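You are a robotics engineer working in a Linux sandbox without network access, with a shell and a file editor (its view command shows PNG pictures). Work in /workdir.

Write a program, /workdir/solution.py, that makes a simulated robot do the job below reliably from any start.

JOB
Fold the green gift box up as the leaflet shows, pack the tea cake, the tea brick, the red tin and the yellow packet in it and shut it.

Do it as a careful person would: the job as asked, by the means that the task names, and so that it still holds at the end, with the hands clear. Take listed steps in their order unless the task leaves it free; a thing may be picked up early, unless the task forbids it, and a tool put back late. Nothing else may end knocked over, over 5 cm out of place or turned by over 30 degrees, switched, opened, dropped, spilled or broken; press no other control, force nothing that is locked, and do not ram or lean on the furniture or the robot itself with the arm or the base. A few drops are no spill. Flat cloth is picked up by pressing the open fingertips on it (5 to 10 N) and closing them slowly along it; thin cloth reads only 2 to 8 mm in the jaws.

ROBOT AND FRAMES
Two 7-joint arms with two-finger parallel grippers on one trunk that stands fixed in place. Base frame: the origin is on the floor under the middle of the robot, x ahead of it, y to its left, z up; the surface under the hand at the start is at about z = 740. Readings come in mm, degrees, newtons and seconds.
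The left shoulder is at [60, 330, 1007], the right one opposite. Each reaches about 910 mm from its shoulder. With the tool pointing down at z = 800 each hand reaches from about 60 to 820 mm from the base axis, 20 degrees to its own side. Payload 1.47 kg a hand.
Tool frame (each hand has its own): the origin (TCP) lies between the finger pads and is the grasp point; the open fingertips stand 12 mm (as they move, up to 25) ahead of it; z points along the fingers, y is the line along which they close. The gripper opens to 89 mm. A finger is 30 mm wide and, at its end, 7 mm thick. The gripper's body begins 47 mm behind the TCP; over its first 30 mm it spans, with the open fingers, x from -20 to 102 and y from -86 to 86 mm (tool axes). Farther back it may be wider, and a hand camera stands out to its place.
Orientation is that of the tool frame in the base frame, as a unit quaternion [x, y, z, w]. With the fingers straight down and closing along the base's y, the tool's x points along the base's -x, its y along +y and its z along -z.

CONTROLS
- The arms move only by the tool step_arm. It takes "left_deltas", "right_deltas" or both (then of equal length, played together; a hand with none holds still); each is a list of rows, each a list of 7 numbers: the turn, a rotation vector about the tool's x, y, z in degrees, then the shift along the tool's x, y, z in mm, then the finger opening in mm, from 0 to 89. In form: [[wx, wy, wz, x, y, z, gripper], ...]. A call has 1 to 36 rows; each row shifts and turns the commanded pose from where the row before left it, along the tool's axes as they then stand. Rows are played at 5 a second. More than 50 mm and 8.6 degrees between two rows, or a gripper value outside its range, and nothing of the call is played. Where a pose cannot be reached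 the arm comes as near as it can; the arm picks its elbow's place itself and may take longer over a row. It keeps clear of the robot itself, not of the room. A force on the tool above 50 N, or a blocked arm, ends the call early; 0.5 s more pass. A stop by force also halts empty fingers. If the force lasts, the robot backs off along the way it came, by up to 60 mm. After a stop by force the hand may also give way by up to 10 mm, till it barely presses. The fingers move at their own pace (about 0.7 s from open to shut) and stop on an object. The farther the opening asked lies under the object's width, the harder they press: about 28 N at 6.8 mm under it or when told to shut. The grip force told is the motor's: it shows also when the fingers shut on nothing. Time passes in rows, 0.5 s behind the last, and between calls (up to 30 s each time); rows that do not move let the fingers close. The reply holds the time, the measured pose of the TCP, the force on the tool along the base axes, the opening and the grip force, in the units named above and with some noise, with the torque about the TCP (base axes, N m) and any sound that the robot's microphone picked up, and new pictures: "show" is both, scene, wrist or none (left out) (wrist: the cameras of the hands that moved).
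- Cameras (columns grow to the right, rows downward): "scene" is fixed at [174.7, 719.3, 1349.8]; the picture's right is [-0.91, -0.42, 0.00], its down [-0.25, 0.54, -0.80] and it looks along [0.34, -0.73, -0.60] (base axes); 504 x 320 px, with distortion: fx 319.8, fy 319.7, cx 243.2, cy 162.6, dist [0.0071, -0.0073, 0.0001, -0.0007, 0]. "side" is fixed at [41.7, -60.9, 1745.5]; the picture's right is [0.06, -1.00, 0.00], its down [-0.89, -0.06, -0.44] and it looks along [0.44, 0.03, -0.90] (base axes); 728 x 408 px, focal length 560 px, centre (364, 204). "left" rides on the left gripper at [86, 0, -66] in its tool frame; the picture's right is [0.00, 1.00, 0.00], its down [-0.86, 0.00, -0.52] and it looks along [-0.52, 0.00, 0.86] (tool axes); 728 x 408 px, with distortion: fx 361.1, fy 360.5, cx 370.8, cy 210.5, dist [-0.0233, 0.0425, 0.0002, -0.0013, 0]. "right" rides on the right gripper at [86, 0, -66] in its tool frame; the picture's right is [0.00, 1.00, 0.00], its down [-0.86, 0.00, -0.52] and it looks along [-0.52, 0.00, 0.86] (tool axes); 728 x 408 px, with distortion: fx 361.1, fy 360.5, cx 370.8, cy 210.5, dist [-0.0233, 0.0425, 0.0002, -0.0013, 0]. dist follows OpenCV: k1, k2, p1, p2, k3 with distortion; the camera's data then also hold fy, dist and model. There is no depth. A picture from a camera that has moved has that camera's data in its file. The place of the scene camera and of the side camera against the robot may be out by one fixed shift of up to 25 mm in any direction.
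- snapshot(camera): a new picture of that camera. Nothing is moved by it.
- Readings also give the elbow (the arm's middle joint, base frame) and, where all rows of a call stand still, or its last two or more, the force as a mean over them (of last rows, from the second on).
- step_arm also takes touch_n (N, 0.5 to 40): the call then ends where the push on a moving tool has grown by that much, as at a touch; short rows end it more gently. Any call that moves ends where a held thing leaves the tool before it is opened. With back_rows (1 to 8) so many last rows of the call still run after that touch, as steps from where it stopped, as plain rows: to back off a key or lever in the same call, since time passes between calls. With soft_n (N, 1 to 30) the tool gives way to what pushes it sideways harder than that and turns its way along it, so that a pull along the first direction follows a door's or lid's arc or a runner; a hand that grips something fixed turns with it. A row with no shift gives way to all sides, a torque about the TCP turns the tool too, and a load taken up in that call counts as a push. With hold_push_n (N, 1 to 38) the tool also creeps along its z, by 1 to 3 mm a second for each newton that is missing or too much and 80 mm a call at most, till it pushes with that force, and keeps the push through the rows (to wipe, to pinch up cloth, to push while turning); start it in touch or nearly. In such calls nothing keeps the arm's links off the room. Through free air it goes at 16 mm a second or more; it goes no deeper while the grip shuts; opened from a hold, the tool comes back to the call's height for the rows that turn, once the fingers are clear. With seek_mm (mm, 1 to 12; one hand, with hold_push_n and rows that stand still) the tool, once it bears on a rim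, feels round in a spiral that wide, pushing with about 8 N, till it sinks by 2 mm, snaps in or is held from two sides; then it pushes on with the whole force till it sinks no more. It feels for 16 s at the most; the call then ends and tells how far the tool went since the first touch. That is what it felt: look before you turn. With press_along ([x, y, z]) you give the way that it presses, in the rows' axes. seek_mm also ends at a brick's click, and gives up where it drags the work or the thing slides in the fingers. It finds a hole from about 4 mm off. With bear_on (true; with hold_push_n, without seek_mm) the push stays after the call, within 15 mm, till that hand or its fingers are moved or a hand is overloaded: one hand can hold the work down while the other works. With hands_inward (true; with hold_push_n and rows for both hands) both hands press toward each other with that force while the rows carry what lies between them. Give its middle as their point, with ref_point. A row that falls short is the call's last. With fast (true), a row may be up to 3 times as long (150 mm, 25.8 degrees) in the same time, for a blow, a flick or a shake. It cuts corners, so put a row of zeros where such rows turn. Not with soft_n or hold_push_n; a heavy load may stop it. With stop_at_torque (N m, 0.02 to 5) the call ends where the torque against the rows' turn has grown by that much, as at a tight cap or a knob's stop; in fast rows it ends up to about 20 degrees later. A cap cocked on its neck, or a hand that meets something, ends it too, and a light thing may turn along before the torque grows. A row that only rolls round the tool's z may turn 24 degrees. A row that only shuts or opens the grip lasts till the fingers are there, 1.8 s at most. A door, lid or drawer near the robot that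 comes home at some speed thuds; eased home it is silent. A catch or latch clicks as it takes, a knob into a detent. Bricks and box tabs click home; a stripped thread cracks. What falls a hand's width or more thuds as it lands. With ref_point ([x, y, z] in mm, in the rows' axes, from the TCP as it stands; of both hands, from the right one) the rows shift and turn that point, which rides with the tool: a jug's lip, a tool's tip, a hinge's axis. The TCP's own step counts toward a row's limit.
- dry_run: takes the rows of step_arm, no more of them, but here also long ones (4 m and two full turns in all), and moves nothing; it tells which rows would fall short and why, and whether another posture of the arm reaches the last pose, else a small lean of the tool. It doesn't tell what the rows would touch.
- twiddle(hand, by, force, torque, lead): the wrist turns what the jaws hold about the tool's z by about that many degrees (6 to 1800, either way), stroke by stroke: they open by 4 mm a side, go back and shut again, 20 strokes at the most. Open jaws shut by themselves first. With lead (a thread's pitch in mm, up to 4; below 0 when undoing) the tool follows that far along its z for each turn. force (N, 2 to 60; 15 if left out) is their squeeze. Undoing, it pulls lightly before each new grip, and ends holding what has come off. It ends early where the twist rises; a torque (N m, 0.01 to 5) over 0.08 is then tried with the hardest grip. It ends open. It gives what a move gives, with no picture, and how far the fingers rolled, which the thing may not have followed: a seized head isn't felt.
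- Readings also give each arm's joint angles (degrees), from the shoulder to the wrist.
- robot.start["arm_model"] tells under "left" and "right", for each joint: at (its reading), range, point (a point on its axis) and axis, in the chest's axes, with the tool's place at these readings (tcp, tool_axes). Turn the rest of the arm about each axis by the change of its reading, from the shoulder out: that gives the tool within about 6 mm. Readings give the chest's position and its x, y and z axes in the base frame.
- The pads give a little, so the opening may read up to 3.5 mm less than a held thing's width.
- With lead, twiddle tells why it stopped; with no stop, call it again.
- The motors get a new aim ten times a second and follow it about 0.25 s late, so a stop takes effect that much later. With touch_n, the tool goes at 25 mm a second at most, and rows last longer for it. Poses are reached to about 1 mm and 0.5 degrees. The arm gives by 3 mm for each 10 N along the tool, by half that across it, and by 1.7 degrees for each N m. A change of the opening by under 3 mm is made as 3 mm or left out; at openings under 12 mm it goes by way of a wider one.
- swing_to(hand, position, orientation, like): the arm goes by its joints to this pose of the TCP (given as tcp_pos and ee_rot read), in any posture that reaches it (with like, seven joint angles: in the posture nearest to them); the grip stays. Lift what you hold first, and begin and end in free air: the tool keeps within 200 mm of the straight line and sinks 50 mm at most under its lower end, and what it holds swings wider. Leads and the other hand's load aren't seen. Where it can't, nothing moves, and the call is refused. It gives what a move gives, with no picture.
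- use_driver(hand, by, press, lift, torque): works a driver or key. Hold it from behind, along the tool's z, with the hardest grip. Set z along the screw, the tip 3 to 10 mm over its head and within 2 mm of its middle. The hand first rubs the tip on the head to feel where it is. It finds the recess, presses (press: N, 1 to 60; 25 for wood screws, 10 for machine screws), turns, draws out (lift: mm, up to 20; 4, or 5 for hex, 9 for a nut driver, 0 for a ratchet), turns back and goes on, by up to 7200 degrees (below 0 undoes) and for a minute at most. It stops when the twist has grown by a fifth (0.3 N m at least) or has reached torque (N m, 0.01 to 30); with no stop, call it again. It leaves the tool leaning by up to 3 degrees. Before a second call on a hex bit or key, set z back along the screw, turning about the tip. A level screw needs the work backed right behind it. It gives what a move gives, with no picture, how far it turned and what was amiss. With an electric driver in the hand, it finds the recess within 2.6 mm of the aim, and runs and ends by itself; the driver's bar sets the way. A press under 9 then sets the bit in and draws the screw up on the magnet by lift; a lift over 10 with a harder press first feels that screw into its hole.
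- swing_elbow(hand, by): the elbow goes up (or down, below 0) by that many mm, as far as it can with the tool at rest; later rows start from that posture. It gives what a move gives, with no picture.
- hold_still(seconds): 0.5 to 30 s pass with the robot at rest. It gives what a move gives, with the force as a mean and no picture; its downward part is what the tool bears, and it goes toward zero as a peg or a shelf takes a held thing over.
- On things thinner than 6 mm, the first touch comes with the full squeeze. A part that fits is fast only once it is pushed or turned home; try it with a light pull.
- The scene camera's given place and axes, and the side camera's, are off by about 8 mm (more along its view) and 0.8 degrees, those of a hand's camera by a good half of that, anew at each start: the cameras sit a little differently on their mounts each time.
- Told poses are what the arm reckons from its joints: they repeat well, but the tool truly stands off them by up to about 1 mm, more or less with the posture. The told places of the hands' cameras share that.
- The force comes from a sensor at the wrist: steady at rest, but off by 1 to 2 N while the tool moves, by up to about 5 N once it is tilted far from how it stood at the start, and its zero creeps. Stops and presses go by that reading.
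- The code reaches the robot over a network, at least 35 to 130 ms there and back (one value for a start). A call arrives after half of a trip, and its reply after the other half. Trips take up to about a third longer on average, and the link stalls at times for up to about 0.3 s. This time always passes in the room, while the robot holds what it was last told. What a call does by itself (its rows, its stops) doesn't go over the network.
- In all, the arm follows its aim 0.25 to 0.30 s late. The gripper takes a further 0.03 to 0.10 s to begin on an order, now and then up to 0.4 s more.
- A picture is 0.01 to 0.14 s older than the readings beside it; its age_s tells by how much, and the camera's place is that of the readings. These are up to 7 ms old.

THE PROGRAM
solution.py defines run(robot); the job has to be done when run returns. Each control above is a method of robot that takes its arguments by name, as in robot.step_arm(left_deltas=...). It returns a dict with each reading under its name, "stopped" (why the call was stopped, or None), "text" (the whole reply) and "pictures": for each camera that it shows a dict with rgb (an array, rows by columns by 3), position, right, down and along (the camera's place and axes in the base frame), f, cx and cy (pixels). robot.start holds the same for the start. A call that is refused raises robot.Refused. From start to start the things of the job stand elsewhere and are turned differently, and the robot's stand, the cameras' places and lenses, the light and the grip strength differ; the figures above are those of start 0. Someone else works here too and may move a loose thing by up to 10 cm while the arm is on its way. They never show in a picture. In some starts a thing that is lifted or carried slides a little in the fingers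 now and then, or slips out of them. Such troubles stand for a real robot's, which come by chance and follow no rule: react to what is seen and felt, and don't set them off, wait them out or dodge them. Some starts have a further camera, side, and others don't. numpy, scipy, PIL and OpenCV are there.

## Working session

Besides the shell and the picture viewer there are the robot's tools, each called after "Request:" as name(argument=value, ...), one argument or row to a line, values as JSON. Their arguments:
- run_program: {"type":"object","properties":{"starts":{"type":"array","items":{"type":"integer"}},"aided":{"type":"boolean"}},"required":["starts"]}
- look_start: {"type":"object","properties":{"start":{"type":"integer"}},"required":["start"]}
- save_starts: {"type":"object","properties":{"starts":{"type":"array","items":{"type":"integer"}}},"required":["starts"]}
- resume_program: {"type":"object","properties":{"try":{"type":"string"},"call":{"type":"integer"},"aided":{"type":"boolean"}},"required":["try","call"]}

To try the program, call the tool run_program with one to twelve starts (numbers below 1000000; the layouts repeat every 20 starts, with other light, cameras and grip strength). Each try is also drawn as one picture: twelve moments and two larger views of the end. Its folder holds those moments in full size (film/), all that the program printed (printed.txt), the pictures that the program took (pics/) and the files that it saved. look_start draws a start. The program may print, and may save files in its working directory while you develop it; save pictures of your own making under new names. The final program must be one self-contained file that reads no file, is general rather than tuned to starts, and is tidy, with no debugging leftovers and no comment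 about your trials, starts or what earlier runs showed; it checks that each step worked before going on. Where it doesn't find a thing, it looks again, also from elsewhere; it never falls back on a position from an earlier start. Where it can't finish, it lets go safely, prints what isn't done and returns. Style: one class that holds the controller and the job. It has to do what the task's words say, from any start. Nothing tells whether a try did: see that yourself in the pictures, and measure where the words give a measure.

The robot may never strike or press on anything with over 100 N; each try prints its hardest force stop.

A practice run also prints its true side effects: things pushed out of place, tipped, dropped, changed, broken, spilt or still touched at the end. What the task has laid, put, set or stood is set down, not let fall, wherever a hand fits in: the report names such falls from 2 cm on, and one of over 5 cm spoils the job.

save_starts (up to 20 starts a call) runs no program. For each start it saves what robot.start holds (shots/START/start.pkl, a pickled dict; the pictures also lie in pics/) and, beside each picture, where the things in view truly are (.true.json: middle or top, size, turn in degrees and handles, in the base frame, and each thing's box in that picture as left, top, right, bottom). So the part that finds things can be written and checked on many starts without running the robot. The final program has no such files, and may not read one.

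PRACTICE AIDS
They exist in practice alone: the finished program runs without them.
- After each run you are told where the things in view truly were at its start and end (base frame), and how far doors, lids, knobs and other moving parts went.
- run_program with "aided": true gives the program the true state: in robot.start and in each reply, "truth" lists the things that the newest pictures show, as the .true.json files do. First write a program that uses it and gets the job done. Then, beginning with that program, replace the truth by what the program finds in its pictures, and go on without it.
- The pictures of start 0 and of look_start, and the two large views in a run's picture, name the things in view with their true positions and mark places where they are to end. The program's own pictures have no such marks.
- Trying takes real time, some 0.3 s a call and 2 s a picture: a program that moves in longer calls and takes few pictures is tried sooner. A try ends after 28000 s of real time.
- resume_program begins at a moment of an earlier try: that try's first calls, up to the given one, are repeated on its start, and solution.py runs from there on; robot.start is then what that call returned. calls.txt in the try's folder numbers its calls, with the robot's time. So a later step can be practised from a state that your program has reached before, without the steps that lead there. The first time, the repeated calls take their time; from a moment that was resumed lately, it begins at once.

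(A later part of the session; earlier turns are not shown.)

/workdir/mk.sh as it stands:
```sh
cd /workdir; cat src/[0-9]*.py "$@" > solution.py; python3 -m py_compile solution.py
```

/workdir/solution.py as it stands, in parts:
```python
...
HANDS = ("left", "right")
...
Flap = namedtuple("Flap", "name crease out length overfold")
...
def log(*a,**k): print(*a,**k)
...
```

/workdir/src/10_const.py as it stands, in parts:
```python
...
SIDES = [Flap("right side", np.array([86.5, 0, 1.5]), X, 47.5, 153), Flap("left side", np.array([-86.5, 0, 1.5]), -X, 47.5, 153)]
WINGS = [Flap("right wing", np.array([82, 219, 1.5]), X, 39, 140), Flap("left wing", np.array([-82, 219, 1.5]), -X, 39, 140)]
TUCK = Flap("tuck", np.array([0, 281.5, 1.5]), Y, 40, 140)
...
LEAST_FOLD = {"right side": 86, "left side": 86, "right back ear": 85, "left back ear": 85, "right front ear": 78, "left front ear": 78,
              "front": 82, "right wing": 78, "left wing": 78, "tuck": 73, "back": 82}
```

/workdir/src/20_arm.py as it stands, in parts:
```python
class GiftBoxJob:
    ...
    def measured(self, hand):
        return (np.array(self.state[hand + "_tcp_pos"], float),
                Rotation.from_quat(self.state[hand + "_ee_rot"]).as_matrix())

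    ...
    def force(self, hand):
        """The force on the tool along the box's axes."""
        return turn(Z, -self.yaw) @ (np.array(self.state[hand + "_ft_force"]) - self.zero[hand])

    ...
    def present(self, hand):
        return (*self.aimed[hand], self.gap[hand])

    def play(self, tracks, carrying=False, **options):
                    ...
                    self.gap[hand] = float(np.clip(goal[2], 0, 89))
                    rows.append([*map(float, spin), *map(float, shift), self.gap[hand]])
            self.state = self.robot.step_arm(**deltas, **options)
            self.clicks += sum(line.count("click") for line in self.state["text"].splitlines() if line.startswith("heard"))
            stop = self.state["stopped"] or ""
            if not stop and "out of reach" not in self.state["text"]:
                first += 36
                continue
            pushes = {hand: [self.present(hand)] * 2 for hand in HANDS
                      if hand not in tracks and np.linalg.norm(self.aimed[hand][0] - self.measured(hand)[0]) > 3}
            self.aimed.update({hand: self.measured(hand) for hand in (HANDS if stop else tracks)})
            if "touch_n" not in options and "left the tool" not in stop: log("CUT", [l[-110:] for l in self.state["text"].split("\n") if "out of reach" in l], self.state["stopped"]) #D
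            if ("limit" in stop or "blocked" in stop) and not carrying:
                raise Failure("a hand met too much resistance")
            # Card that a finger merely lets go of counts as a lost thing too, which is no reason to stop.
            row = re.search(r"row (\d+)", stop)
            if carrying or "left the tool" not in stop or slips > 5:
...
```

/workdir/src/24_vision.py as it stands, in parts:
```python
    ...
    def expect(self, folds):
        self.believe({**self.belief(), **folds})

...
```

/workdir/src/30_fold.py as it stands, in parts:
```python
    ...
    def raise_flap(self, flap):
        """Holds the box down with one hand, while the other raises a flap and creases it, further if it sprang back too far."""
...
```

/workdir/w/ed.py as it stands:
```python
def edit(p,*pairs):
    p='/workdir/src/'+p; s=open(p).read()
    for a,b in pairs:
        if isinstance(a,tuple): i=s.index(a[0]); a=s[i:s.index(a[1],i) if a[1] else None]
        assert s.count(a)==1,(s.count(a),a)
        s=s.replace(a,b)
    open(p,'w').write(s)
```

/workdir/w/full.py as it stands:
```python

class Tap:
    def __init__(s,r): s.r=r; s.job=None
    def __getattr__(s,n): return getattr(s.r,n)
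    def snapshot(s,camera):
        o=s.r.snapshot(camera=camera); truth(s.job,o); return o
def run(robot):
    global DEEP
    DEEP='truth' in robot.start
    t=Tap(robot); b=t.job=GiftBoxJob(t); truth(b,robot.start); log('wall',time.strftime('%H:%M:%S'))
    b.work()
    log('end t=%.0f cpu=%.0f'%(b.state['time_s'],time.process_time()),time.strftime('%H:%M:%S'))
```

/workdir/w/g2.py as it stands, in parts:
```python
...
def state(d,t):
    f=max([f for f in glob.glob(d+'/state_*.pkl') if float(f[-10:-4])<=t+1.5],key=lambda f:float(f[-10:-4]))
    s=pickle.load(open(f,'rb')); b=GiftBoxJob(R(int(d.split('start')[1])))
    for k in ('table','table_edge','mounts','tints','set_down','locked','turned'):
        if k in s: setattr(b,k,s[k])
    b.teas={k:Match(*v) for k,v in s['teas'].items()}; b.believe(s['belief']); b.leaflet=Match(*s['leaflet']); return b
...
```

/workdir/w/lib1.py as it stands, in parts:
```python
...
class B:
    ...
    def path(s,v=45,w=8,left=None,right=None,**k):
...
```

```bash
cd /workdir; cat w/g2.py; cat w/r1.py | head -60; cat src/05_dev.py src/90_dev.py; nproc; grep -h -A0 "^slide" runs/077_*/printed.txt | head -30
```

```text
import os; os.environ['OMP_NUM_THREADS']='1'
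from ld import *
from solution import *
import solution
solution.log=lambda *a,**k:0
def state(d,t):
    f=max([f for f in glob.glob(d+'/state_*.pkl') if float(f[-10:-4])<=t+1.5],key=lambda f:float(f[-10:-4]))
    s=pickle.load(open(f,'rb')); b=GiftBoxJob(R(int(d.split('start')[1])))
    for k in ('table','table_edge','mounts','tints','set_down','locked','turned'):
        if k in s: setattr(b,k,s[k])
    b.teas={k:Match(*v) for k,v in s['teas'].items()}; b.believe(s['belief']); b.leaflet=Match(*s['leaflet']); return b
def cases():
    for d in sorted(glob.glob('/workdir/runs/076*')+glob.glob('/workdir/runs/073_start8[0178]')+glob.glob('/workdir/runs/073_start9[3478]')):
        seen=set()
        for sec in open(d+'/printed.txt').read().split('== ')[1:]:
            m=re.match(r"raise the (.*wing) t=(\d+).*\npair \S+ \('(\w+)', -?\d+, -?\d+, -?\d+, (\d)",sec)
            if m and m[1] not in seen and m[4]!='0': seen.add(m[1]); yield d,m[1],float(m[2])
def merit(b,flap,back,a,o,phi,leans=(15,30,0),gap=60):
    middle,along=np.array([*flap.crease[:2],CARD]),np.cross(flap.out,Z); res=[]
    for way in (along,-along):
        sh=flap._replace(crease=flap.crease-o*way); ways=[(lean,b.outline(sh,sum(b.strokes(sh,lean),[]))) for lean in (16,5,27)]
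        spot,away=middle-back*flap.out+a*way,-cosd(phi)*flap.out+sind(phi)*way
        out=[]; solution.log=lambda *x,**k:out.append(x)
        try: b.best_pair([([(0,[b.pressing(spot,away,l,h,gap) for h in (70,0)]) for l in leans],ways)],9*flap.out-38*Z)
        except Failure: pass
        res.append((int(out[0][0].split()[1]),out[0][1]))
    return max(res,key=lambda r:r[0])
if __name__=='__main__':
    C=list(cases())[int(sys.argv[1])::2]
    for d,n,t in C:
        b=state(d,t); flap=[f for f in WINGS if f.name==n][0]
        print(d[-3:],n[0],'%.0f %.0f %.0f'%(*b.origin,b.yaw),*['%3d'%merit(b,flap,*p)[0] for p in eval(sys.argv[2])],flush=True)
import sys; sys.path.insert(0,'/workdir')
import solution as S, fake, time, pickle, numpy as np
from data import things
L=pickle.load(open('leaflets.pkl','rb'))
EDGE=dict(zip(range(20),[225,368,265,260,362,372,225,257,305,345,310,358,300,225,275,346,286,225,298,262]))
out=[]
def log(*a,**k):
    if a[0].startswith('pair'): out.append(a[0][5:]+('(%d,%d,%d;%d%d%d)'%a[1][1:] if a[1] else ''))
    elif a[0]=='plan': out.append('p'+a[2]) if int(a[2])<18 else 0
    elif a[0]=='slide': out.append(str(a[1]).replace(' ',''))
J=S.GiftBoxJob
S.log=log; J.rep=lambda *a:0; S.print=lambda *a,**k:0; J.confirm=lambda *a:0; J.look=lambda *a:0; J.feel_edge=J.feel_crease=lambda s,h,f,g=0:f; J.sight=lambda *a:0
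import itertools; cnt=itertools.count()
def frc(s,h):
    s._n=getattr(s,"_n",0)+1; return 16*getattr(s,"_out",S.Z*0)+(s._n%3)*2*S.Z
J.force=frc
def press(s,hand,down,force):
    s.move(hand,[down._replace(tip=down.tip+8*S.Z)],step=25); s.move(hand,[down._replace(tip=down.tip+l) for l in (3*S.Z,s.give(hand,force))],step=4)
J.press=press
def widthed(f,val):
    def g(s,*a):
        w=J.width; J.width=lambda *a:val
        try: return f(s,*a)
        finally: J.width=w
    return g
J.clamp=widthed(J.clamp,8); J.roll_front=widthed(J.roll_front,3)
pry=J.pry
def p2(s,hand,flap,lift):
    s._out=flap.out
    try: return pry(s,hand,flap,lift)
    finally: s._out=S.Z*0
J.pry=p2
J.spotted=lambda s,tea,*a: s.known[tea.name]
carry=J.carry
def c2(s,tea,*a):
    s.known=dict(s.teas); w=J.width; J.width=lambda *a: tea.width-1
    if a[-1][0] is None: out.append(tea.name[-4:]+'>%.0f'%np.linalg.norm(s.to_base(a[0])[:2]-s.teas[tea.name].spot))
    try: carry(s,tea,*a)
    finally: J.width=w
J.carry=c2
def job(i):
    r=fake.Fake(S,i); b=J(r); T=things(f'/workdir/shots/{i}'); t=T['green gift box']; b.expect({'x':t['centre'][0],'y':t['centre'][1],'yaw':t['yaw']}); b.leaflet=S.Match(1,*L[i]); b.table_edge=EDGE[i]
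    b.teas={tea.name:S.Match(1,np.array(T[tea.name]['centre'][:2]),T[tea.name]['yaw']) for tea in S.TEAS}
    return r,b
def check(name,r,b):
    steps=[('room',b.make_room),('sides',lambda:[b.raise_flap(f) for f in S.SIDES]),('be',lambda:b.fold_ears(1)),('fe',lambda:b.fold_ears(-1)),('front',b.fold_front),
      ('wings',lambda:[b.raise_flap(f) for f in S.WINGS]),('tuck',lambda:b.raise_flap(S.TUCK)),
      ('pack',lambda:[b.pack(tea) for tea in S.TEAS]),('lift',b.lift_lid),('shut',b.shut)]
    line=[]; t0=time.time()
    for n,f in steps:
        out.clear(); r.issues.clear()
        b.box_sights()
        try: f()
        except S.Failure as e: out.append('FAIL')
        o=[x for x in out if not (x[:2].isdigit() and int(x[:2])>=15)]
        if o or r.issues: line.append(n+' '+' '.join(o)+('!%d'%len(r.issues) if r.issues else ''))
    print(name,' | '.join(line),'%.0fs/%.0f'%(time.time()-t0,r.t),flush=True)
if __name__=='__main__':
    for i in map(int,sys.argv[1:]): check(i,*job(i))
import pickle, time
ARM={'left': {'at': [39.02, -17.59, -15.07, 122.69, -4.7, 74.37, -154.1], 'range': [[-175.0, 175.0], [-116.0, 118.0], [-175.0, 175.0], [-3.0, 181.0], [-175.0, 175.0], [-95.0, 178.0], [-175.0, 175.0]], 'point': [[60.0, 330.0, 0.0], [60.0, 330.0, 0.0], [-8.8, 385.8, 279.3], [37.3, 365.9, 294.6], [355.6, 218.5, 276.8], [355.6, 218.5, 276.8], [424.0, 185.4, 179.8]], 'axis': [[0.0, 0.0, -1.0], [0.6296, 0.7769, 0.0], [0.2348, -0.1903, -0.9532], [0.4154, 0.9062, -0.0786], [-0.8664, 0.4205, 0.2692], [0.4367, 0.8996, 0.0003], [-0.0003, -0.0002, 1.0]], 'slides': [False, False, False, False, False, False, False], 'tcp': [424.0, 185.4, 30.0], 'tool_axes': [[-1.0, -0.0001, -0.0003], [-0.0001, 1.0, 0.0002], [0.0003, 0.0002, -1.0]]}, 'right': {'at': [85.84, -22.77, -51.11, 115.88, -17.88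, 79.39, -139.61], 'range': [[-175.0, 175.0], [-116.0, 118.0], [-175.0, 175.0], [-3.0, 181.0], [-175.0, 175.0], [-95.0, 178.0], [-175.0, 175.0]], 'point': [[60.0, -330.0, 0.0], [60.0, -330.0, 0.0], [51.8, -443.1, 270.2], [94.7, -415.8, 282.9], [376.8, -206.9, 292.5], [376.8, -206.9, 292.5], [434.8, -157.6, 195.5]], 'axis': [[0.0, 0.0, 1.0], [-0.9974, 0.0726, 0.0], [-0.0281, -0.3861, 0.922], [-0.5741, 0.7614, 0.3013], [0.7486, 0.6371, -0.1838], [-0.6482, 0.7615, -0.0005], [0.0006, -0.0002, -1.0]], 'slides': [False, False, False, False, False, False, False], 'tcp': [434.8, -157.7, 45.7], 'tool_axes': [[-1.0, -0.0004, -0.0006], [-0.0004, 1.0, -0.0002], [0.0006, -0.0002, -1.0]]}}
np.set_printoptions(precision=1,suppress=True,linewidth=200)
def log(*a,**k): print(*a,**k)
DEEP=True; TEAS_LOG=False
SH={'front wall':'front','wall top':'top','inner wall':'inner','back wall':'back','lid':'lid','lid flap':'tuck','right lid wing':'right wing','left lid wing':'left wing',**{n:n for n in ('right front ear','left front ear','right back ear','left back ear','right side','left side')}}
def truth(job,o,setbox=False):
    a={}
    for t in o.get('truth',[]):
        n=t['name'].replace('green gift box ','')
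        if n in SH: a[SH[n]]=t['now']
        elif n=='green gift box':
            a['box']=(*t['centre'],t['yaw'],t['tilt'])
            if setbox: job.expect({'x':t['centre'][0],'y':t['centre'][1],'yaw':t['yaw']})
        elif 'centre' in t: job.__dict__.setdefault('tr',{})[n]=t
    job.__dict__.setdefault('ang',{}).update(a); return a
def see(job,msg='',cams=('side',),setbox=False,quiet=False):
    a={}
    for c in cams: a.update(truth(job,job.robot.snapshot(camera=c if c in job.robot.start.get('pictures',{}) else 'scene'),setbox))
    if not quiet: print('SEE',msg,' '.join(f'{k}={v}' for k,v in sorted(a.items()) if k=='box' or abs(v)>.9))
    return a


    def rep(self, m, hands, names): #D
        snd = [l for l in self.state.get('text', '').split('\n') if 'sound' in l or 'click' in l.lower() or 'heard' in l] #D
        a = truth(self, self.state) #D
        if names and DEEP: a = see(self, quiet=True) #D
        log(' ', m, *[f"{h[0]} {self.pose(h, False).tip} F{self.force(h)} g{self.width(h)}" for h in hands], *[f"{"".join(w[0] for w in n.split()) if " " in n else n}={a[n]:.0f}" for n in names if n in a], *(['box %.0f %.0f %.0f %.0f %.0f' % a['box']] if 'box' in a else []), *snd) #D

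    def compare_truth(self, m, sights, v): #D
        a = self.__dict__.get('ang', {}) #D
        b = a.get('box', (self.origin[0], self.origin[1], 0, self.yaw)) #D
        log(' ', m, 'mis %.3f' % self.misfit(sights, v), 'vs truth %.1f %.1f %.1f' % (v['x'] - b[0], v['y'] - b[1], wrap(v['yaw'] - b[3])), 'vs last %.1f %.1f %.1f' % (v['x'] - self.origin[0], v['y'] - self.origin[1], v['yaw'] - self.yaw), #D
            *[f"{''.join(w[0] for w in n.split()) if ' ' in n else n}={v[n]:.0f}" + (f"/{a[n]:.0f}" if n in a else "") for n in self.folds if m == 'look' and (abs(v[n]) > 1 or abs(a.get(n, 0)) > 2)]) #D

    def compare_tea(self, tea, seen, least): #D
        t = self.__dict__.get('tr', {}).get(tea.name) #D
        if seen.score < least: return #D
        if not t and not TEAS_LOG and tea.name in self.teas and np.linalg.norm(seen.spot - self.teas[tea.name].spot) < 8: return #D
        if t and not TEAS_LOG and np.linalg.norm(seen.spot - t['centre'][:2]) < 6: return #D
        log(' ', tea.name, '%.2f' % seen.score, seen.spot - (t['centre'][:2] if t else 0), round(wrap(seen.heading - (t['yaw'] if t else 0), tea.symmetry)) if tea.symmetry else '') #D

    def dump(self): #D
        d = {k: getattr(self, k) for k in ('table', 'table_edge', 'mounts', 'tints', 'set_down', 'locked', 'turned')} #D
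        d.update(belief=self.belief(), leaflet=tuple(self.leaflet), teas={k: tuple(v) for k, v in self.teas.items()}) #D
        pickle.dump(d, open('state_%06.1f.pkl' % self.state['time_s'], 'wb')) #D
2
slide (-15, 0, -15)
--
slide (-120, 0, -10)
--
slide (-30, 0, -10)
--
slide (75, -60, -5)
--
slide (0, -30, 0)
--
slide (-60, 0, -10)
--
slide (-120, 0, 0)
--
slide (-30, 0, -5)
--
slide (-30, 0, -5)
--
slide (15, 0, 20)
--
slide (0, 0, 5)
--
slide (-45, 0, 0)
--
slide (-75, 0, -10)
--
slide (-75, 0, -10)
--
slide (0, 0, -20)
--
```

```bash
cd /workdir; for s in 120 124 126 128 131 132 134 135 136 138; do echo "## $s"; awk '/== make room/{f=1} /== raise/{f=0} f' runs/077_start$s/printed.txt | grep -E "^slide|pair|slid|look|CUT|Trouble|press|grip" | sed -E 's/ rbe=.*//; s/  +/ /g' | cut -c1-170; done
```

```text
## 120
slide (-15, 0, -15)
pair 31 ('left', 25, 25, 206, 0, 0, 0)
 press l [ 24.8 -106.4 2.4] F[ 0.6 -0.5 8.3] g60.7 box 444 84 741 -177 0
 press r [ 26.4 253.7 2.9] F[0.8 0.9 8.4] g60.7 box 444 84 741 -177 0
 slid l [ -6.9 -108.4 2.1] F[3.6 0.3 7.3] g61.1 r [ 87.4 239.1 2.4] F[-4.4 1.8 8.7] g61.1 box 448 83 742 172 0
 look mis 0.002 vs truth -0.5 -0.0 0.2 vs last 0.8 -0.6 4.3
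pair 24 ('right', 23, 23, 27, 0, 1, 0)
 press r [-26.7 1.3 6.8] F[-5.2 4. 38.9] g68.0 box 447 83 741 172 0
 look mis 0.003 vs truth -0.8 0.8 0.0 vs last 0.7 0.8 -0.1 rs=89/91 rfe=-27/-28
## 124
slide (-120, 0, -10)
 grip r [205.6 198.8 3.4] F[-0.1 0.1 -0.1] g49.6 box 625 -6 741 -158 0
pair 30 ('left', 23, 24, 172, 0, 0, 0)
 press l [ 23. -114.7 2.1] F[ 1.7 -1. 9.7] g60.8 box 626 -6 741 -158 0
 press r [ 24.4 245.8 2.4] F[ 1.8 -0.6 10.9] g59.5 box 626 -6 741 -158 0
 slid l [ 103.1 -158.6 1.2] F[-3.9 1.5 9.2] g58.3 r [165.8 194.9 -1. ] F[-3. 1.5 10.8] g61.1 box 535 -5 742 -166 0
 look mis 0.002 vs truth 0.7 -0.3 0.3 vs last 18.8 -2.3 2.7
pair 21 ('left', 23, 24, 27, 1, 1, 0)
 press l [-16.3 -13.8 7. ] F[-4.2 -3.3 38. ] g64.5 box 535 -5 741 -166 0
 look mis 0.003 vs truth 0.1 0.1 -0.1 vs last 2.4 -0.6 0.6 rs=88/89 rfe=-21/-21
slide (-30, 0, -10)
pair 29 ('left', 23, 25, 138, 0, 0, 0)
 press l [ 23.9 -29.9 2. ] F[ 0.3 1.9 10.5] g60.1 box 535 -2 741 -157 0
 press r [ 23.7 245.2 2.5] F[0.4 0. 8.9] g60.8 box 535 -2 741 -157 0
 slid l [ 34.7 -45.1 2.1] F[-0.8 3.8 12. ] g60.1 r [ 80.2 226.3 2.4] F[-4.6 2.2 9.3] g60.1 box 519 4 741 -163 0
 look mis 0.003 vs truth -0.0 1.6 -0.2 vs last -0.3 7.5 3.5 front=90/89 top=87/86 inner=93/93 rs=90/90 ls=90/89 rfe=90/90 lfe=90/90
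pair 8 ('left', 21, 22, 46, 4, 1, 0)
 press l [ 8.8 174.1 7.9] F[ 6. 3.1 30.6] g83.7 box 518 4 742 -163 0
 look mis 0.003 vs truth 0.3 0.2 0.6 vs last 2.3 -0.3 -1.3 front=90/89 top=87/86 inner=93/93 rs=90/90 ls=90/89 rfe=90/90 lfe=90/90
## 126
slide (75, -60, -5)
pair 23 ('left', 17, 25, 212, 0, 0, 0)
 press l [ 25.1 -111.5 2.4] F[ 1.3 -1.1 11.6] g61.1 box 349 91 741 -165 0
 press r [ 24.1 248.3 2.5] F[-0.1 -0.4 9.4] g60.9 box 349 91 741 -165 0
 slid l [-47. -36.2 1.9] F[ 3.4 -4. 11.8] g60.9 r [-16.7 322.6 2.1] F[ 2.3 -3. 10.5] g61.1 box 420 55 742 -169 0
 look mis 0.002 vs truth -0.0 0.4 0.6 vs last -10.1 22.7 1.3
slide (0, -30, 0)
pair 31 ('left', 25, 25, 210, 0, 0, 0)
 press l [ 25.1 -109.7 2.1] F[ 1. -0.8 12. ] g60.9 box 420 55 741 -169 0
 press r [ 24.7 250.3 2.5] F[-0.8 0.8 8.8] g60.9 box 420 55 741 -169 0
 slid l [ 32.5 -79.9 2.2] F[-0.7 -3.3 9.1] g60.9 r [ 30.2 279.6 2.4] F[-1.2 -3.7 8. ] g61.1 box 420 37 742 -168 0
 look mis 0.001 vs truth 0.3 0.5 -0.1 vs last 0.3 12.2 0.2
pair 25 ('left', 23, 24, 43, 0, 1, 2)
 press l [-26.1 -1.1 8.3] F[-6.8 -3.1 38.8] g64.0 box 420 37 741 -168 0
 look mis 0.003 vs truth 0.3 -0.0 -0.0 vs last 0.1 -0.5 0.1 rs=90/90 rfe=-25/-26
## 128
slide (-60, 0, -10)
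 grip r [213.6 56. 3. ] F[ 0.1 0.1 -0.4] g49.7 box 556 -13 741 -157 0
pair 30 ('left', 24, 24, 220, 0, 0, 0)
 press l [ 22.5 -114.8 3. ] F[-0.3 -0.3 9.4] g60.7 box 556 -13 741 -157 0
 press r [ 23.9 243.9 2.4] F[0.7 1. 8.9] g60.5 box 556 -13 741 -157 0
 slid l [ 47.1 -139.5 1.9] F[-1.5 0.8 9.2] g61.6 r [108.9 214. 1.5] F[-3.8 2.2 9.2] g61.2 box 516 -11 742 -164 0
 look mis 0.001 vs truth 0.9 -0.4 0.4 vs last 8.1 -1.4 3.0
pair 24 ('left', 23, 24, 27, 0, 1, 0)
 press l [-26.7 -1.4 6.5] F[-5.1 -3.7 39.3] g67.2 box 515 -11 741 -164 0
 look mis 0.002 vs truth 0.5 -0.6 0.4 vs last 0.5 -0.3 0.0 rs=89/90 rfe=-25/-24
## 131
slide (-120, 0, 0)
pair 30 ('left', 23, 25, 207, 0, 0, 0)
 press l [ 24.9 -108. 2.5] F[ 1.9 0.1 10.7] g61.2 box 640 15 741 -173 0
 press r [ 25.1 251.8 2.2] F[ 0.7 0.7 10.3] g61.2 box 640 15 741 -173 0
 slid l [ 143.5 -122.4 0.7] F[-4.9 0.6 10.5] g61.6 r [143.6 235.6 0.9] F[-4.2 1.5 10.3] g61.6 box 536 16 742 -172 0
 look mis 0.002 vs truth 1.0 0.4 -0.1 vs last 16.2 0.9 0.9
pair 22 ('left', 23, 24, 27, 1, 1, 0)
 press l [-16.5 -13.1 6.9] F[-2.9 -4. 38.6] g66.4 box 536 16 741 -172 0
 look mis 0.003 vs truth 0.7 0.3 0.4 vs last 1.7 -1.1 0.5 rs=88/89 rfe=-20/-21
## 132
slide (-30, 0, -5)
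 grip r [202.3 263.6 2.5] F[-0.2 -0.2 -0.4] g44.8 box 528 -15 741 -163 0
Trouble while trying to make room: the yellow packet is not between the fingers.
 look mis 0.002 vs truth -1.2 -0.3 -0.0 vs last -0.2 -0.1 0.1
slide (-30, 0, -5)
 grip r [279.5 297.7 3.3] F[-0.3 -0. -0.3] g49.6 box 528 -15 741 -163 0
pair 31 ('left', 25, 24, 214, 0, 0, 0)
 press l [ 23.7 -113.2 2.3] F[ 0.4 0.1 11.2] g61.2 box 528 -15 741 -163 0
 press r [ 24. 247. 2.8] F[ 0.5 -0.1 10. ] g60.0 box 528 -15 741 -163 0
 slid l [ 37.1 -123.3 2.3] F[-2.3 1.2 8.5] g60.8 r [ 67.9 236.3 2.5] F[-3.6 2.2 9.4] g60.4 box 508 -15 742 -167 0
 look mis 0.002 vs truth -0.7 0.8 0.2 vs last 3.7 -1.4 1.2
pair 24 ('left', 23, 24, 27, 0, 1, 0)
 press l [-26.7 -1.6 8. ] F[-6.3 -3.2 39.8] g64.0 box 507 -16 741 -167 0
 look mis 0.003 vs truth -1.4 0.5 0.2 vs last 0.3 -0.2 -0.0 rs=88/89 rfe=-22/-23
## 134
slide (15, 0, 20)
 grip r [-187. 287.6 3.3] F[ 0. 0. -0.1] g42.0 box 482 17 741 142 0
pair 23 ('left', 24, 17, 215, 0, 0, 0)
 press l [ 20. -89.3 3.5] F[ 0.4 -1.5 10.6] g60.9 box 482 17 741 142 0
 press r [ 19.7 269.6 3.1] F[ 0.4 1.3 13.2] g60.9 box 482 17 741 142 0
CUT [] stopped in row 3 (right hand): the force on the tool passed its limit at 50 N (the readings are from after the stop); the commanded pose is now the measured one
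Trouble while trying to make room: a hand met too much resistance.
 look mis 0.002 vs truth -0.5 0.5 0.3 vs last -1.0 8.1 11.2
slide (0, 0, 5)
pair 26 ('left', 25, 19, 224, 0, 0, 0)
 press l [ 22.4 -93.5 3.4] F[ 0.9 -1.3 11. ] g61.1 box 481 26 741 153 0
 press r [ 22.6 266.1 3.4] F[-0.3 1. 12.4] g60.5 box 481 26 742 153 0
 slid l [ 35.2 -92. 3. ] F[-4. -2.7 10.7] g61.1 r [ 4. 266.4 2.3] F[ 6.2 1.7 12.7] g61.1 box 479 28 741 157 0
 look mis 0.002 vs truth -0.2 1.1 -0.1 vs last 4.7 0.1 -1.4
pair 24 ('right', 23, 24, 27, 0, 1, 0)
 press r [-26.5 2.5 8.3] F[-5.7 4.3 39.6] g64.5 box 480 28 741 157 0
 look mis 0.003 vs truth 0.2 0.4 -0.1 vs last 0.4 0.3 0.0 rs=87/89 rfe=-19/-20
## 135
slide (-45, 0, 0)
pair 31 ('left', 25, 25, 207, 0, 0, 0)
 press l [ 24.5 -107.6 4.6] F[ 1.3 -1.9 14.5] g61.7 box 568 26 741 -174 0
 press r [ 24.2 252.1 6. ] F[ 1.2 0.9 15.2] g61.7 box 568 26 742 -174 0
 slid l [ 68.2 -113. 4.1] F[-5.3 -0.5 13.5] g61.1 r [ 67.9 247.1 4. ] F[-5. 2.1 12.4] g61.7 box 528 26 742 -173 0
 look mis 0.002 vs truth -0.2 -0.5 0.3 vs last 4.6 -0.6 0.7
pair 22 ('left', 23, 24, 27, 1, 1, 0)
 press l [-18.7 -13. 9.7] F[-3.1 -4. 40.4] g65.7 box 527 26 741 -173 0
 look mis 0.003 vs truth 0.0 -0.3 -0.0 vs last 2.3 -0.8 0.7 rs=90/90 rfe=-26/-27
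## 136
slide (-75, 0, -10)
 grip r [195.2 299. 3.7] F[ 0.1 0.2 -0.3] g36.7 box 572 29 741 -159 0
Trouble while trying to make room: the tea brick is not between the fingers.
 look mis 0.002 vs truth 1.4 0.6 0.2 vs last -0.0 0.4 -0.0
slide (-75, 0, -10)
pair 31 ('left', 25, 25, 218, 0, 0, 0)
 press l [ 24.5 -114.1 2.9] F[-0.4 -0.9 8.9] g60.9 box 572 29 741 -159 0
 press r [ 23.7 246.2 2.4] F[ 1.2 0.4 10.5] g61.2 box 572 29 741 -159 0
 slid l [ 63.3 -141.9 2.1] F[-2.7 2.2 8.8] g61.5 r [124.6 212.5 -0.1] F[-3.9 2.4 9.6] g62.9 box 518 31 742 -167 0
 look mis 0.001 vs truth 1.4 0.5 0.5 vs last 8.6 -1.4 2.3
pair 24 ('left', 23, 24, 27, 0, 1, 0)
 press l [-25.9 -1.5 6.8] F[-4.9 -3.3 38.5] g67.7 box 517 31 741 -167 0
 look mis 0.002 vs truth 1.2 1.1 -0.4 vs last 0.8 -0.4 0.1 rs=89/90 rfe=-27/-27
## 138
slide (0, 0, -20)
 grip r [ 96.5 362.8 3.9] F[-0.2 -0.3 -0.3] g42.0 box 455 59 741 -149 0
pair 30 ('left', 25, 24, 186, 0, 0, 0)
 press l [ 21.9 -118.2 2.2] F[-0.1 -1.5 13.2] g61.6 box 455 59 741 -149 0
 press r [ 21.5 242.2 2.2] F[ 0.8 -1.1 10.3] g61.2 box 455 59 741 -149 0
 slid l [ -44.5 -115.5 2.2] F[ 3.3 -2.4 9.4] g60.8 r [ 79.3 225.5 1.5] F[-3.5 2.9 10.1] g61.6 box 468 62 742 -162 0
 look mis 0.002 vs truth -1.4 1.1 0.1 vs last -8.7 -5.6 6.6
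pair 24 ('left', 23, 24, 27, 0, 1, 0)
 press l [-25.4 -2. 6.3] F[-6.8 -2.1 37.8] g65.5 box 469 62 741 -162 0
 look mis 0.002 vs truth -2.1 0.6 0.1 vs last 0.3 -0.5 0.0 rs=90/90 rfe=-26/-26
slide (0, 0, 0)
 grip r [-60.3 364.8 2.7] F[ 0. -0.2 -0.2] g49.6 box 473 66 742 -161 0
 look mis 0.003 vs truth -2.0 0.8 0.5 vs last 0.2 -0.0 -0.0 rs=80/80 ls=80/80 rfe=-26/-26 lfe=-14/-14
pair 28 ('left', 22, 24, 72, 0, 0, 0)
 press l [ 2.3 -104.9 4. ] F[ 1.4 0.4 28.8] g64.0 box 473 66 742 -161 0
 look mis 0.003 vs truth -2.1 0.7 0.5 vs last -0.0 -0.0 -0.0 rs=80/80 ls=73/73 rfe=-26/-26 lfe=-14/-14
pair 27 ('right', 22, 22, 72, 0, 1, 0)
 press r [ 1.4 110.1 8.4] F[ 2.6 -0.7 28.9] g63.6 box 473 66 741 -161 0
 look mis 0.001 vs truth -2.1 0.7 -0.4 vs last 0.0 -0.0 0.1 rs=78/78 ls=76/76 rfe=90/91 lfe=88/89
pair 26 ('right', 22, 24, 38, 0, 1, 0)
 press r [ 2. 43.3 8.9] F[ 0.3 8.7 36.1] g31.2 box 473 66 741 -160 0
 press l [ -1. -77.3 49. ] F[ 0.1 -0.7 24.8] g0.0 box 472 67 741 -160 0
 look mis 0.002 vs truth -1.4 1.2 0.2 vs last -0.3 1.5 0.7 front=90/89 top=87/88 inner=93/91 rs=90/90 ls=90/89 rfe=90/90 lfe=90/90
```

```bash
cd /workdir; ls runs/077_start134 | head -20; head -c 600 runs/077_start134/calls.txt; grep -n -B6 -A3 "limit" runs/077_start134/calls.txt | cut -c1-260 | head -40; sed -n 1,30p runs/077_start134/printed.txt | cut -c1-200
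```

```text
calls.txt
film
film.png
pics
printed.txt
solution.py
state_0094.8.pkl
state_0158.8.pkl
state_0194.8.pkl
state_0283.1.pkl
state_0369.0.pkl
state_0452.6.pkl
state_0538.4.pkl
state_0654.8.pkl
state_0736.2.pkl
state_0814.7.pkl
state_0889.9.pkl
state_0929.8.pkl
state_0977.6.pkl
state_1010.4.pkl
1 1.7 s swing_to
2 3.1 s step_arm
3 4.7 s swing_to
4 6.1 s step_arm
5 6.2 s snapshot
6 6.5 s snapshot
7 15.3 s swing_to
8 16.8 s step_arm
9 16.9 s snapshot
10 21.9 s swing_to
11 23.3 s step_arm
12 23.4 s snapshot
13 26.4 s swing_to
14 32.7 s swing_to
15 34.2 s step_arm
16 34.3 s snapshot
17 38.9 s swing_to
18 40.4 s step_arm
19 40.4 s snapshot
20 45.7 s swing_to
21 48.9 s swing_to
22 50.7 s step_arm
23 53.9 s step_arm
24 55.7 s step_arm
25 86.8 s step_arm
26 89.0 s swing_to
27 90.4 s step_arm
28 93.3 s swing_to
29 94.8 s step_arm
30 94.9 s snapshot
31 95.0 s snapshot
32 103.5 s swing_to
33 105wall 16:27:58
overfold 140
calibrate 0.0020 0.0014
survey 739.80020599897 246 Match(score=0.8660063147544861, spot=array([698,  52]), heading=4.0) {'left': array([ 4.6, -0.2, -0.5, -0. ,  0.1, -0.3]), 'right': array([ 3. , -5.1,  2.3, -0.3,  0.1, -0.4
  look mis 0.002 vs truth -0.5 1.4 0.1 vs last -0.4 0.7 0.1
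== raise the right side t=95 cpu=42
== make room t=95 cpu=42
slide (15, 0, 20)
  grip r [-187.   287.6    3.3] F[ 0.   0.  -0.1] g42.0 box 482 17 741 142 0
  down r [-234.3  298.5    2.2] F[-0.1  0.1  0.1] g42.0 box 482 17 741 142 0
pair 23 ('left', 24, 17, 215, 0, 0, 0)
  hover mis 0.006 vs truth -0.5 1.3 0.4 vs last -0.0 -0.2 0.3
  press l [ 20.  -89.3   3.5] F[ 0.4 -1.5 10.6] g60.9 box 482 17 741 142 0
  hover mis 0.002 vs truth 1.0 0.6 -0.1 vs last 1.5 -0.8 -0.2
  press r [ 19.7 269.6   3.1] F[ 0.4  1.3 13.2] g60.9 box 482 17 741 142 0
CUT [] stopped in row 3 (right hand): the force on the tool passed its limit at 50 N (the readings are from after the stop); the commanded pose is now the measured one
Trouble while trying to make room: a hand met too much resistance.
  look mis 0.002 vs truth -0.5 0.5 0.3 vs last -1.0 8.1 11.2
  red tin 0.83 [2. 6.] 
== make room t=159 cpu=57
slide (0, 0, 5)
pair 26 ('left', 25, 19, 224, 0, 0, 0)
  hover mis 0.006 vs truth -0.5 1.1 0.7 vs last 0.0 0.6 0.4
  press l [ 22.4 -93.5   3.4] F[ 0.9 -1.3 11. ] g61.1 box 481 26 741 153 0
  hover mis 0.003 vs truth 0.6 0.7 0.1 vs last 1.1 0.1 -0.2
  press r [ 22.6 266.1   3.4] F[-0.3  1.  12.4] g60.5 box 481 26 742 153 0
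  slid l [ 35.2 -92.    3. ] F[-4.  -2.7 10.7] g61.1 r [  4.  266.4   2.3] F[ 6.2  1.7 12.7] g61.1 box 479 28 741 157 0
  look mis 0.002 vs truth -0.2 1.1 -0.1 vs last 4.7 0.1 -1.4
pair 24 ('right', 23, 24, 27, 0, 1, 0)
  hover mis 0.005 vs truth -1.6 2.1 0.1 vs last -1.4 1.0 0.2
```

```bash
cd /workdir; sed -n 30,80p runs/077_start134/calls.txt | tr '\n' ';'; echo; ls runs/077_start134/pics | head -40 | tr '\n' ' '; cat w/res.py; cat w/mont.py
```

```text
30 94.9 s snapshot;31 95.0 s snapshot;32 103.5 s swing_to;33 105.1 s step_arm;34 105.2 s snapshot;35 112.1 s step_arm;36 114.0 s step_arm;37 116.4 s step_arm;38 118.1 s step_arm;39 119.7 s step_arm;40 122.3 s step_arm;41 123.7 s step_arm;42 125.0 s step_arm;43 127.7 s swing_to;44 129.4 s step_arm;45 129.5 s snapshot;46 131.1 s step_arm;47 132.7 s step_arm;48 133.8 s step_arm;49 136.5 s swing_to;50 138.1 s step_arm;51 138.2 s snapshot;52 139.8 s step_arm;53 141.8 s step_arm;54 144.4 s step_arm;55 145.8 s step_arm;56 148.2 s step_arm;57 150.4 s step_arm;58 151.6 s step_arm;59 153.2 s swing_to;60 154.7 s step_arm;61 155.8 s step_arm;62 157.4 s swing_to;63 158.8 s step_arm;64 158.9 s snapshot;65 159.1 s snapshot;66 167.6 s swing_to;67 169.3 s step_arm;68 169.4 s snapshot;69 170.9 s step_arm;70 172.6 s step_arm;71 174.2 s swing_to;72 175.9 s step_arm;73 176.0 s snapshot;74 177.5 s step_arm;75 179.6 s step_arm;76 180.7 s step_arm;77 182.3 s step_arm;78 184.6 s step_arm;79 186.3 s step_arm;80 187.4 s step_arm;
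000_left.json 000_left.png 000_right.json 000_right.png 000_scene.json 000_scene.png 000_side.json 000_side.png 006_left.json 006_left.png 007_right.json 007_right.png 011_left.json 011_left.png 015_left.json 015_left.png 020_right.json 020_right.png 024_right.json 024_right.png 039_left.json 039_left.png 040_right.json 040_right.png 044_right.json 044_right.png 058_left.json 058_left.png 065_right.json 065_right.png 081_left.json 081_left.png 082_right.json 082_right.png 086_left.json 086_left.png 091_right.json 091_right.png 106_left.json 106_left.png import sys,glob,pickle,base64,os
d=sorted(glob.glob('/workdir/runs/%s*'%sys.argv[1].replace('.','_start')))[0]
fs=sorted(glob.glob(d+'/**/state_*.pkl',recursive=True))
calls=[l.split() for l in open(d+'/calls.txt') if l[0].isdigit()]
def call(f):
    t=float(f[-10:-4]); return max(int(c[0]) for c in calls if float(c[1])<t+1.5 and c[3]=='snapshot')
if len(sys.argv)<3:
    for f in fs:
        s=pickle.load(open(f,'rb')); print(f[-10:-4],call(f),' '.join('%s=%.0f'%(''.join(w[0] for w in k.split()) if ' ' in k else k,v) for k,v in s['belief'].items() if abs(v)>1),s['set_down'])
else:
    f=min(fs,key=lambda f:abs(float(f[-10:-4])-float(sys.argv[2])))
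    src=open('/workdir/w/full.py').read().replace("    b.work()","""    if robot.start['time_s']<1:
        b.work(); return log('end t=%%.0f cpu=%%.0f'%%(b.state['time_s'],time.process_time()),time.strftime('%%H:%%M:%%S'))
    import base64
    d=pickle.loads(base64.b64decode(%r))
    for k in ('table','table_edge','mounts','tints','set_down'): setattr(b,k,d[k])
    b.turned=d.get('turned',{k for k,v in d['belief'].items() if k.endswith('ear') and v>60}); b.locked=d.get('locked',dict(LOCKED) if d['belief']['front']>80 else {}); d['belief'].update(b.locked)
    b.believe(d['belief']); b.leaflet=Match(*d['leaflet']); b.teas={k:Match(*v) for k,v in d['teas'].items()}
    b.sights=[b.sight(h) for h in HANDS]
    %s"""%(base64.b64encode(open(f,'rb').read()),sys.argv[3] if len(sys.argv)>3 else 'b.work()'))
    open('/workdir/w/resume.py','w').write(src); os.system('sh /workdir/mk.sh w/resume.py'); print(os.path.basename(d),'call',call(f))
import sys
from PIL import Image, ImageDraw
# usage: mont.py out cols scale x0 y0 x1 y1 files...
out,cols,scale=sys.argv[1],int(sys.argv[2]),float(sys.argv[3]); box=tuple(map(int,sys.argv[4:8])); fs=sys.argv[8:]
ims=[]
for f in fs:
    im=Image.open(f).convert('RGB')
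    if box[2]: im=im.crop(box)
    im=im.resize((int(im.width*scale),int(im.height*scale)),Image.LANCZOS); ImageDraw.Draw(im).text((3,3),f.split('/')[-1],fill=(255,255,0)); ims.append(im)
w,h=max(i.width for i in ims),max(i.height for i in ims)
M=Image.new('RGB',(w*cols,h*((len(ims)+cols-1)//cols)))
for k,im in enumerate(ims): M.paste(im,(k%cols*w,k//cols*h))
M.save(out)
```

```bash
cd /workdir; python3 - <<'E'
import sys; sys.path.insert(0,'/workdir/w')
from ed import edit
edit('10_const.py',('X, 39, 140), Flap("left wing", np.array([-82, 219, 1.5]), -X, 39, 140)]','X, 39, 143), Flap("left wing", np.array([-82, 219, 1.5]), -X, 39, 143)]'),
 ('"right wing": 78, "left wing": 78','"right wing": 80.5, "left wing": 80.5'))
edit('20_arm.py',('''            pushes = {hand: [self.present(hand)] * 2 for hand in HANDS''','''            if "left the tool" in stop: log("  lost", stop[:60], *[f"{h[0]} F{self.force(h)} lag{self.aimed[h][0] - self.measured(h)[0]}" for h in HANDS]) #D
            pushes = {hand: [self.present(hand)] * 2 for hand in HANDS'''))
E
cd w; python3 res.py 077.134 94.8 "
    try: b.make_room()
    except Failure as e: log(e, b.state['text'][:1500])
    b.robot.snapshot(camera='side'); b.robot.snapshot(camera='scene')" 2>&1 | tail -3; tail -12 ../solution.py | cut -c1-150
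```

```text
077_start134 call 31
        b.work(); return log('end t=%.0f cpu=%.0f'%(b.state['time_s'],time.process_time()),time.strftime('%H:%M:%S'))
    import base64
    d=pickle.loads(base64.b64decode(b'gASVOgUAAAAAAAB9lCiMBXRhYmxllIwWbnVtcHkuX2NvcmUubXVsdGlhcnJheZSMBnNjYWxhcpSTlIwFbnVtcHmUjAVkdHlwZZSTlIwCZjiUiYiH
    for k in ('table','table_edge','mounts','tints','set_down'): setattr(b,k,d[k])
    b.turned=d.get('turned',{k for k,v in d['belief'].items() if k.endswith('ear') and v>60}); b.locked=d.get('locked',dict(LOCKED) if d['belief']['fr
    b.believe(d['belief']); b.leaflet=Match(*d['leaflet']); b.teas={k:Match(*v) for k,v in d['teas'].items()}
    b.sights=[b.sight(h) for h in HANDS]
    
    try: b.make_room()
    except Failure as e: log(e, b.state['text'][:1500])
    b.robot.snapshot(camera='side'); b.robot.snapshot(camera='scene')
    log('end t=%.0f cpu=%.0f'%(b.state['time_s'],time.process_time()),time.strftime('%H:%M:%S'))
```

Request:
resume_program(
  try="077_start134",
  call=31,
  aided=true,
)

```text
start 134: the program ran to its end; ended at 147 s after 31 calls; force stops 0; side effects: none; picture: runs/078_start134/film.png
truly, at the start (base frame, mm): green gift box middle [482.0, 17.0, 741.0], turned 142.0 degrees; tea cake middle [356.0, 396.0, 750.0], turned -111.0 degrees; green gift box inside top [481.0, 16.0, 743.0], turned 142.0 degrees; tea brick middle [452.0, -323.0, 749.0], turned -79.0 degrees; red tin middle [562.0, 306.0, 750.0], turned 97.0 degrees; yellow packet middle [649.0, -262.0, 750.0], turned 157.0 degrees; green gift box right front ear middle [461.0, 170.0, 741.0], turned to -0.0 degrees (shut 90.0, open 0.0); green gift box left lid wing middle [433.0, -209.0, 741.0], turned to 0.0 degrees (shut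 90.0, open 0.0); green gift box lid middle [356.0, -145.0, 741.0], turned to 0.0 degrees (shut 90.0, open 0.0); green gift box left back ear middle [504.0, -133.0, 741.0], turned to 0.0 degrees (shut 90.0, open 0.0); green gift box back wall middle [417.0, -66.0, 741.0], turned to -0.0 degrees (shut 90.0, open 0.0); green gift box lid flap middle [297.0, -220.0, 741.0], turned to 0.0 degrees (shut 90.0, open 0.0); green gift box right side middle [395.0, 85.0, 741.0], turned to 0.0 degrees (shut 90.0, open 0.0); green gift box inner wall middle [580.0, 142.0, 741.0], turned to 0.0 degrees (shut 90.0, open 0.0); green gift box wall top middle [563.0, 122.0, 741.0], turned to -0.0 degrees (shut 90.0, open 0.0); green gift box front wall middle [547.0, 100.0, 741.0], turned to -0.0 degrees (shut 90.0, open 0.0)
truly, at the end (base frame, mm): green gift box middle [481.0, 27.0, 742.0], turned 153.0 degrees; tea cake middle [356.0, 396.0, 750.0], turned -111.0 degrees; green gift box inside top [481.0, 25.0, 743.0], turned 153.0 degrees; tea brick middle [483.0, -360.0, 749.0], turned -80.0 degrees; red tin middle [562.0, 306.0, 750.0], turned 97.0 degrees; yellow packet middle [649.0, -262.0, 750.0], turned 157.0 degrees; green gift box lid flap middle [345.0, -242.0, 742.0], turned to 0.0 degrees (shut 90.0, open 0.0); green gift box front wall middle [529.0, 121.0, 741.0], turned to -0.0 degrees (shut 90.0, open 0.0); green gift box wall top middle [541.0, 145.0, 742.0], turned to 0.2 degrees (shut 90.0, open 0.0); green gift box lid middle [389.0, -156.0, 741.0], turned to 0.0 degrees (shut 90.0, open 0.0); green gift box right front ear middle [432.0, 172.0, 742.0], turned to 0.2 degrees (shut 90.0, open 0.0); green gift box inner wall middle [553.0, 168.0, 742.0],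 turned to 0.0 degrees (shut 90.0, open 0.0); green gift box left lid wing middle [476.0, -204.0, 742.0], turned to 0.2 degrees (shut 90.0, open 0.0); green gift box right side middle [383.0, 76.0, 742.0], turned to 0.2 degrees (shut 90.0, open 0.0); green gift box right lid wing middle [298.0, -114.0, 742.0], turned to 0.6 degrees (shut 90.0, open 0.0); green gift box left front ear middle [628.0, 73.0, 742.0], turned to 0.0 degrees (shut 90.0, open 0.0)
truly, parts that move: green gift box right front ear turns from 90 (shut) to 0 (open) degrees: -0 at the start, -0 to 0.2 on the way, 0.2 at the end; green gift box left lid wing turns from 90 (shut) to 0 (open) degrees: 0 at the start, 0 to 0.2 on the way, 0.2 at the end; green gift box lid turns from 90 (shut) to 0 (open) degrees: 0 at the start, 0 to 0 on the way, 0 at the end; green gift box left back ear turns from 90 (shut) to 0 (open) degrees: 0 at the start, 0 to 0 on the way, 0 at the end; green gift box back wall turns from 90 (shut) to 0 (open) degrees: -0 at the start, -0 to -0 on the way, -0 at the end; green gift box lid flap turns from 90 (shut) to 0 (open) degrees: 0 at the start, 0 to 0.1 on the way, 0 at the end; green gift box right side turns from 90 (shut) to 0 (open) degrees: 0 at the start, 0 to 0.2 on the way, 0.2 at the end; green gift box inner wall turns from 90 (shut) to 0 (open) degrees: 0 at the start, 0 to 0 on the way, 0 at the end
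wall 17:30:30
slide (15, 0, 20)
  grip r [-189.   287.6    3.5] F[0. 0. 0.] g42.0 box 482 17 741 142 0
  down r [-235.3  300.     2.2] F[-0.   0.2  0.2] g42.0 box 482 17 741 142 0
pair 23 ('left', 24, 17, 215, 0, 0, 0)
  hover mis 0.006 vs truth 0.1 1.6 0.6 vs last 0.6 0.2 0.5
  press l [ 20.2 -89.9   3.5] F[ 0.6 -1.1 11.3] g61.1 box 482 17 741 142 0
  hover mis 0.002 vs truth 0.9 0.9 -0.1 vs last 1.4 -0.5 -0.2
  press r [ 19.6 269.9   3.7] F[-0.2 -1.5  9.6] g59.2 box 482 17 741 142 0
  lost stopped in row 4 (right hand): the held thing left the tool; l F[0.2 0.4 1.8] lag[-36.3  18.3  -7.7] r F[ 0.1 -0.1 -0.4] lag[ 66.5 -35.4  -4.6]
  slid l [ 60.4 -84.8   2.5] F[-3.8 -2.9 11.8] g61.5 r [-64.7 256.9   2.3] F[ 3.2  3.4 11.6] g61.5 box 481 26 741 153 0
end t=147 cpu=9 17:32:00
```

```bash
cd /workdir; sh mk.sh w/full.py; cat > w/g3.py <<'E'
from g2 import *
import itertools
class Stop(Exception): pass
def rank(b,flap):
    out=[]; solution.log=lambda *x,**k:out.append(x)
    def tp(*a): raise Stop
    b.take_places=tp
    try: b.raise_flap(flap)
    except (Stop,Failure): pass
    o=out[0]
    return '%s%d/%2s'%(o[1][0][0],o[1][4],o[0].split()[1]) if o[1] else ' none'
if __name__=='__main__':
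    b=state('/workdir/runs/077_start128',607); b.teas={}; b.leaflet=None
    for yaw in eval(sys.argv[1]):
        print('yaw',yaw)
        for x in (400,450,500):
            row=[]
            for y in (-10,40,90):
                b.expect({'x':x,'y':y,'yaw':yaw,'right wing':0,'left wing':0})
                r=rank(b,WINGS[0]); b.expect({'right wing':85}); row.append(r+' '+rank(b,WINGS[1]))
            print('  x',x,' | '.join(row),flush=True)
E
cd w; (time python3 g3.py "(165,180)" > g3a.txt) 2>&1 | grep real & python3 g3.py "(-170,-160)" > g3b.txt; wait; cat g3a.txt g3b.txt
```

```text
real	1m33.482s
yaw 165
  x 400 l0/-0 l4/13 | l0/ 7 l0/19 | l0/19 r0/21
  x 450 r0/ 8 l0/20 | r0/22 l0/27 | r0/26 l0/27
  x 500 r0/26 l0/27 | r0/26 l0/27 | r0/26 l0/27
yaw 180
  x 400 l1/-1 l0/19 | r0/10 l0/20 | r0/25 l0/27
  x 450 r0/19 l0/18 | r0/26 l0/27 | r0/22 l0/27
  x 500 r0/18 l0/22 | r0/20 l0/21 | r0/19 l0/26
yaw -170
  x 400 r0/10 l2/19 | r0/22 l0/24 | l0/22 l0/27
  x 450 r2/20 l0/22 | l1/16 l2/21 | l1/19 l2/21
  x 500 r2/16 l2/15 | l1/14 l2/16 | l1/17 l2/15
yaw -160
  x 400 r2/19 l0/20 | l1/16 r1/20 | l0/25 r0/24
  x 450 l1/13 l2/11 | l1/16 l2/18 | l1/18 l2/21
  x 500 l3/ 4 l4/ 7 | l1/13 l4/10 | l1/15 l2/13
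```

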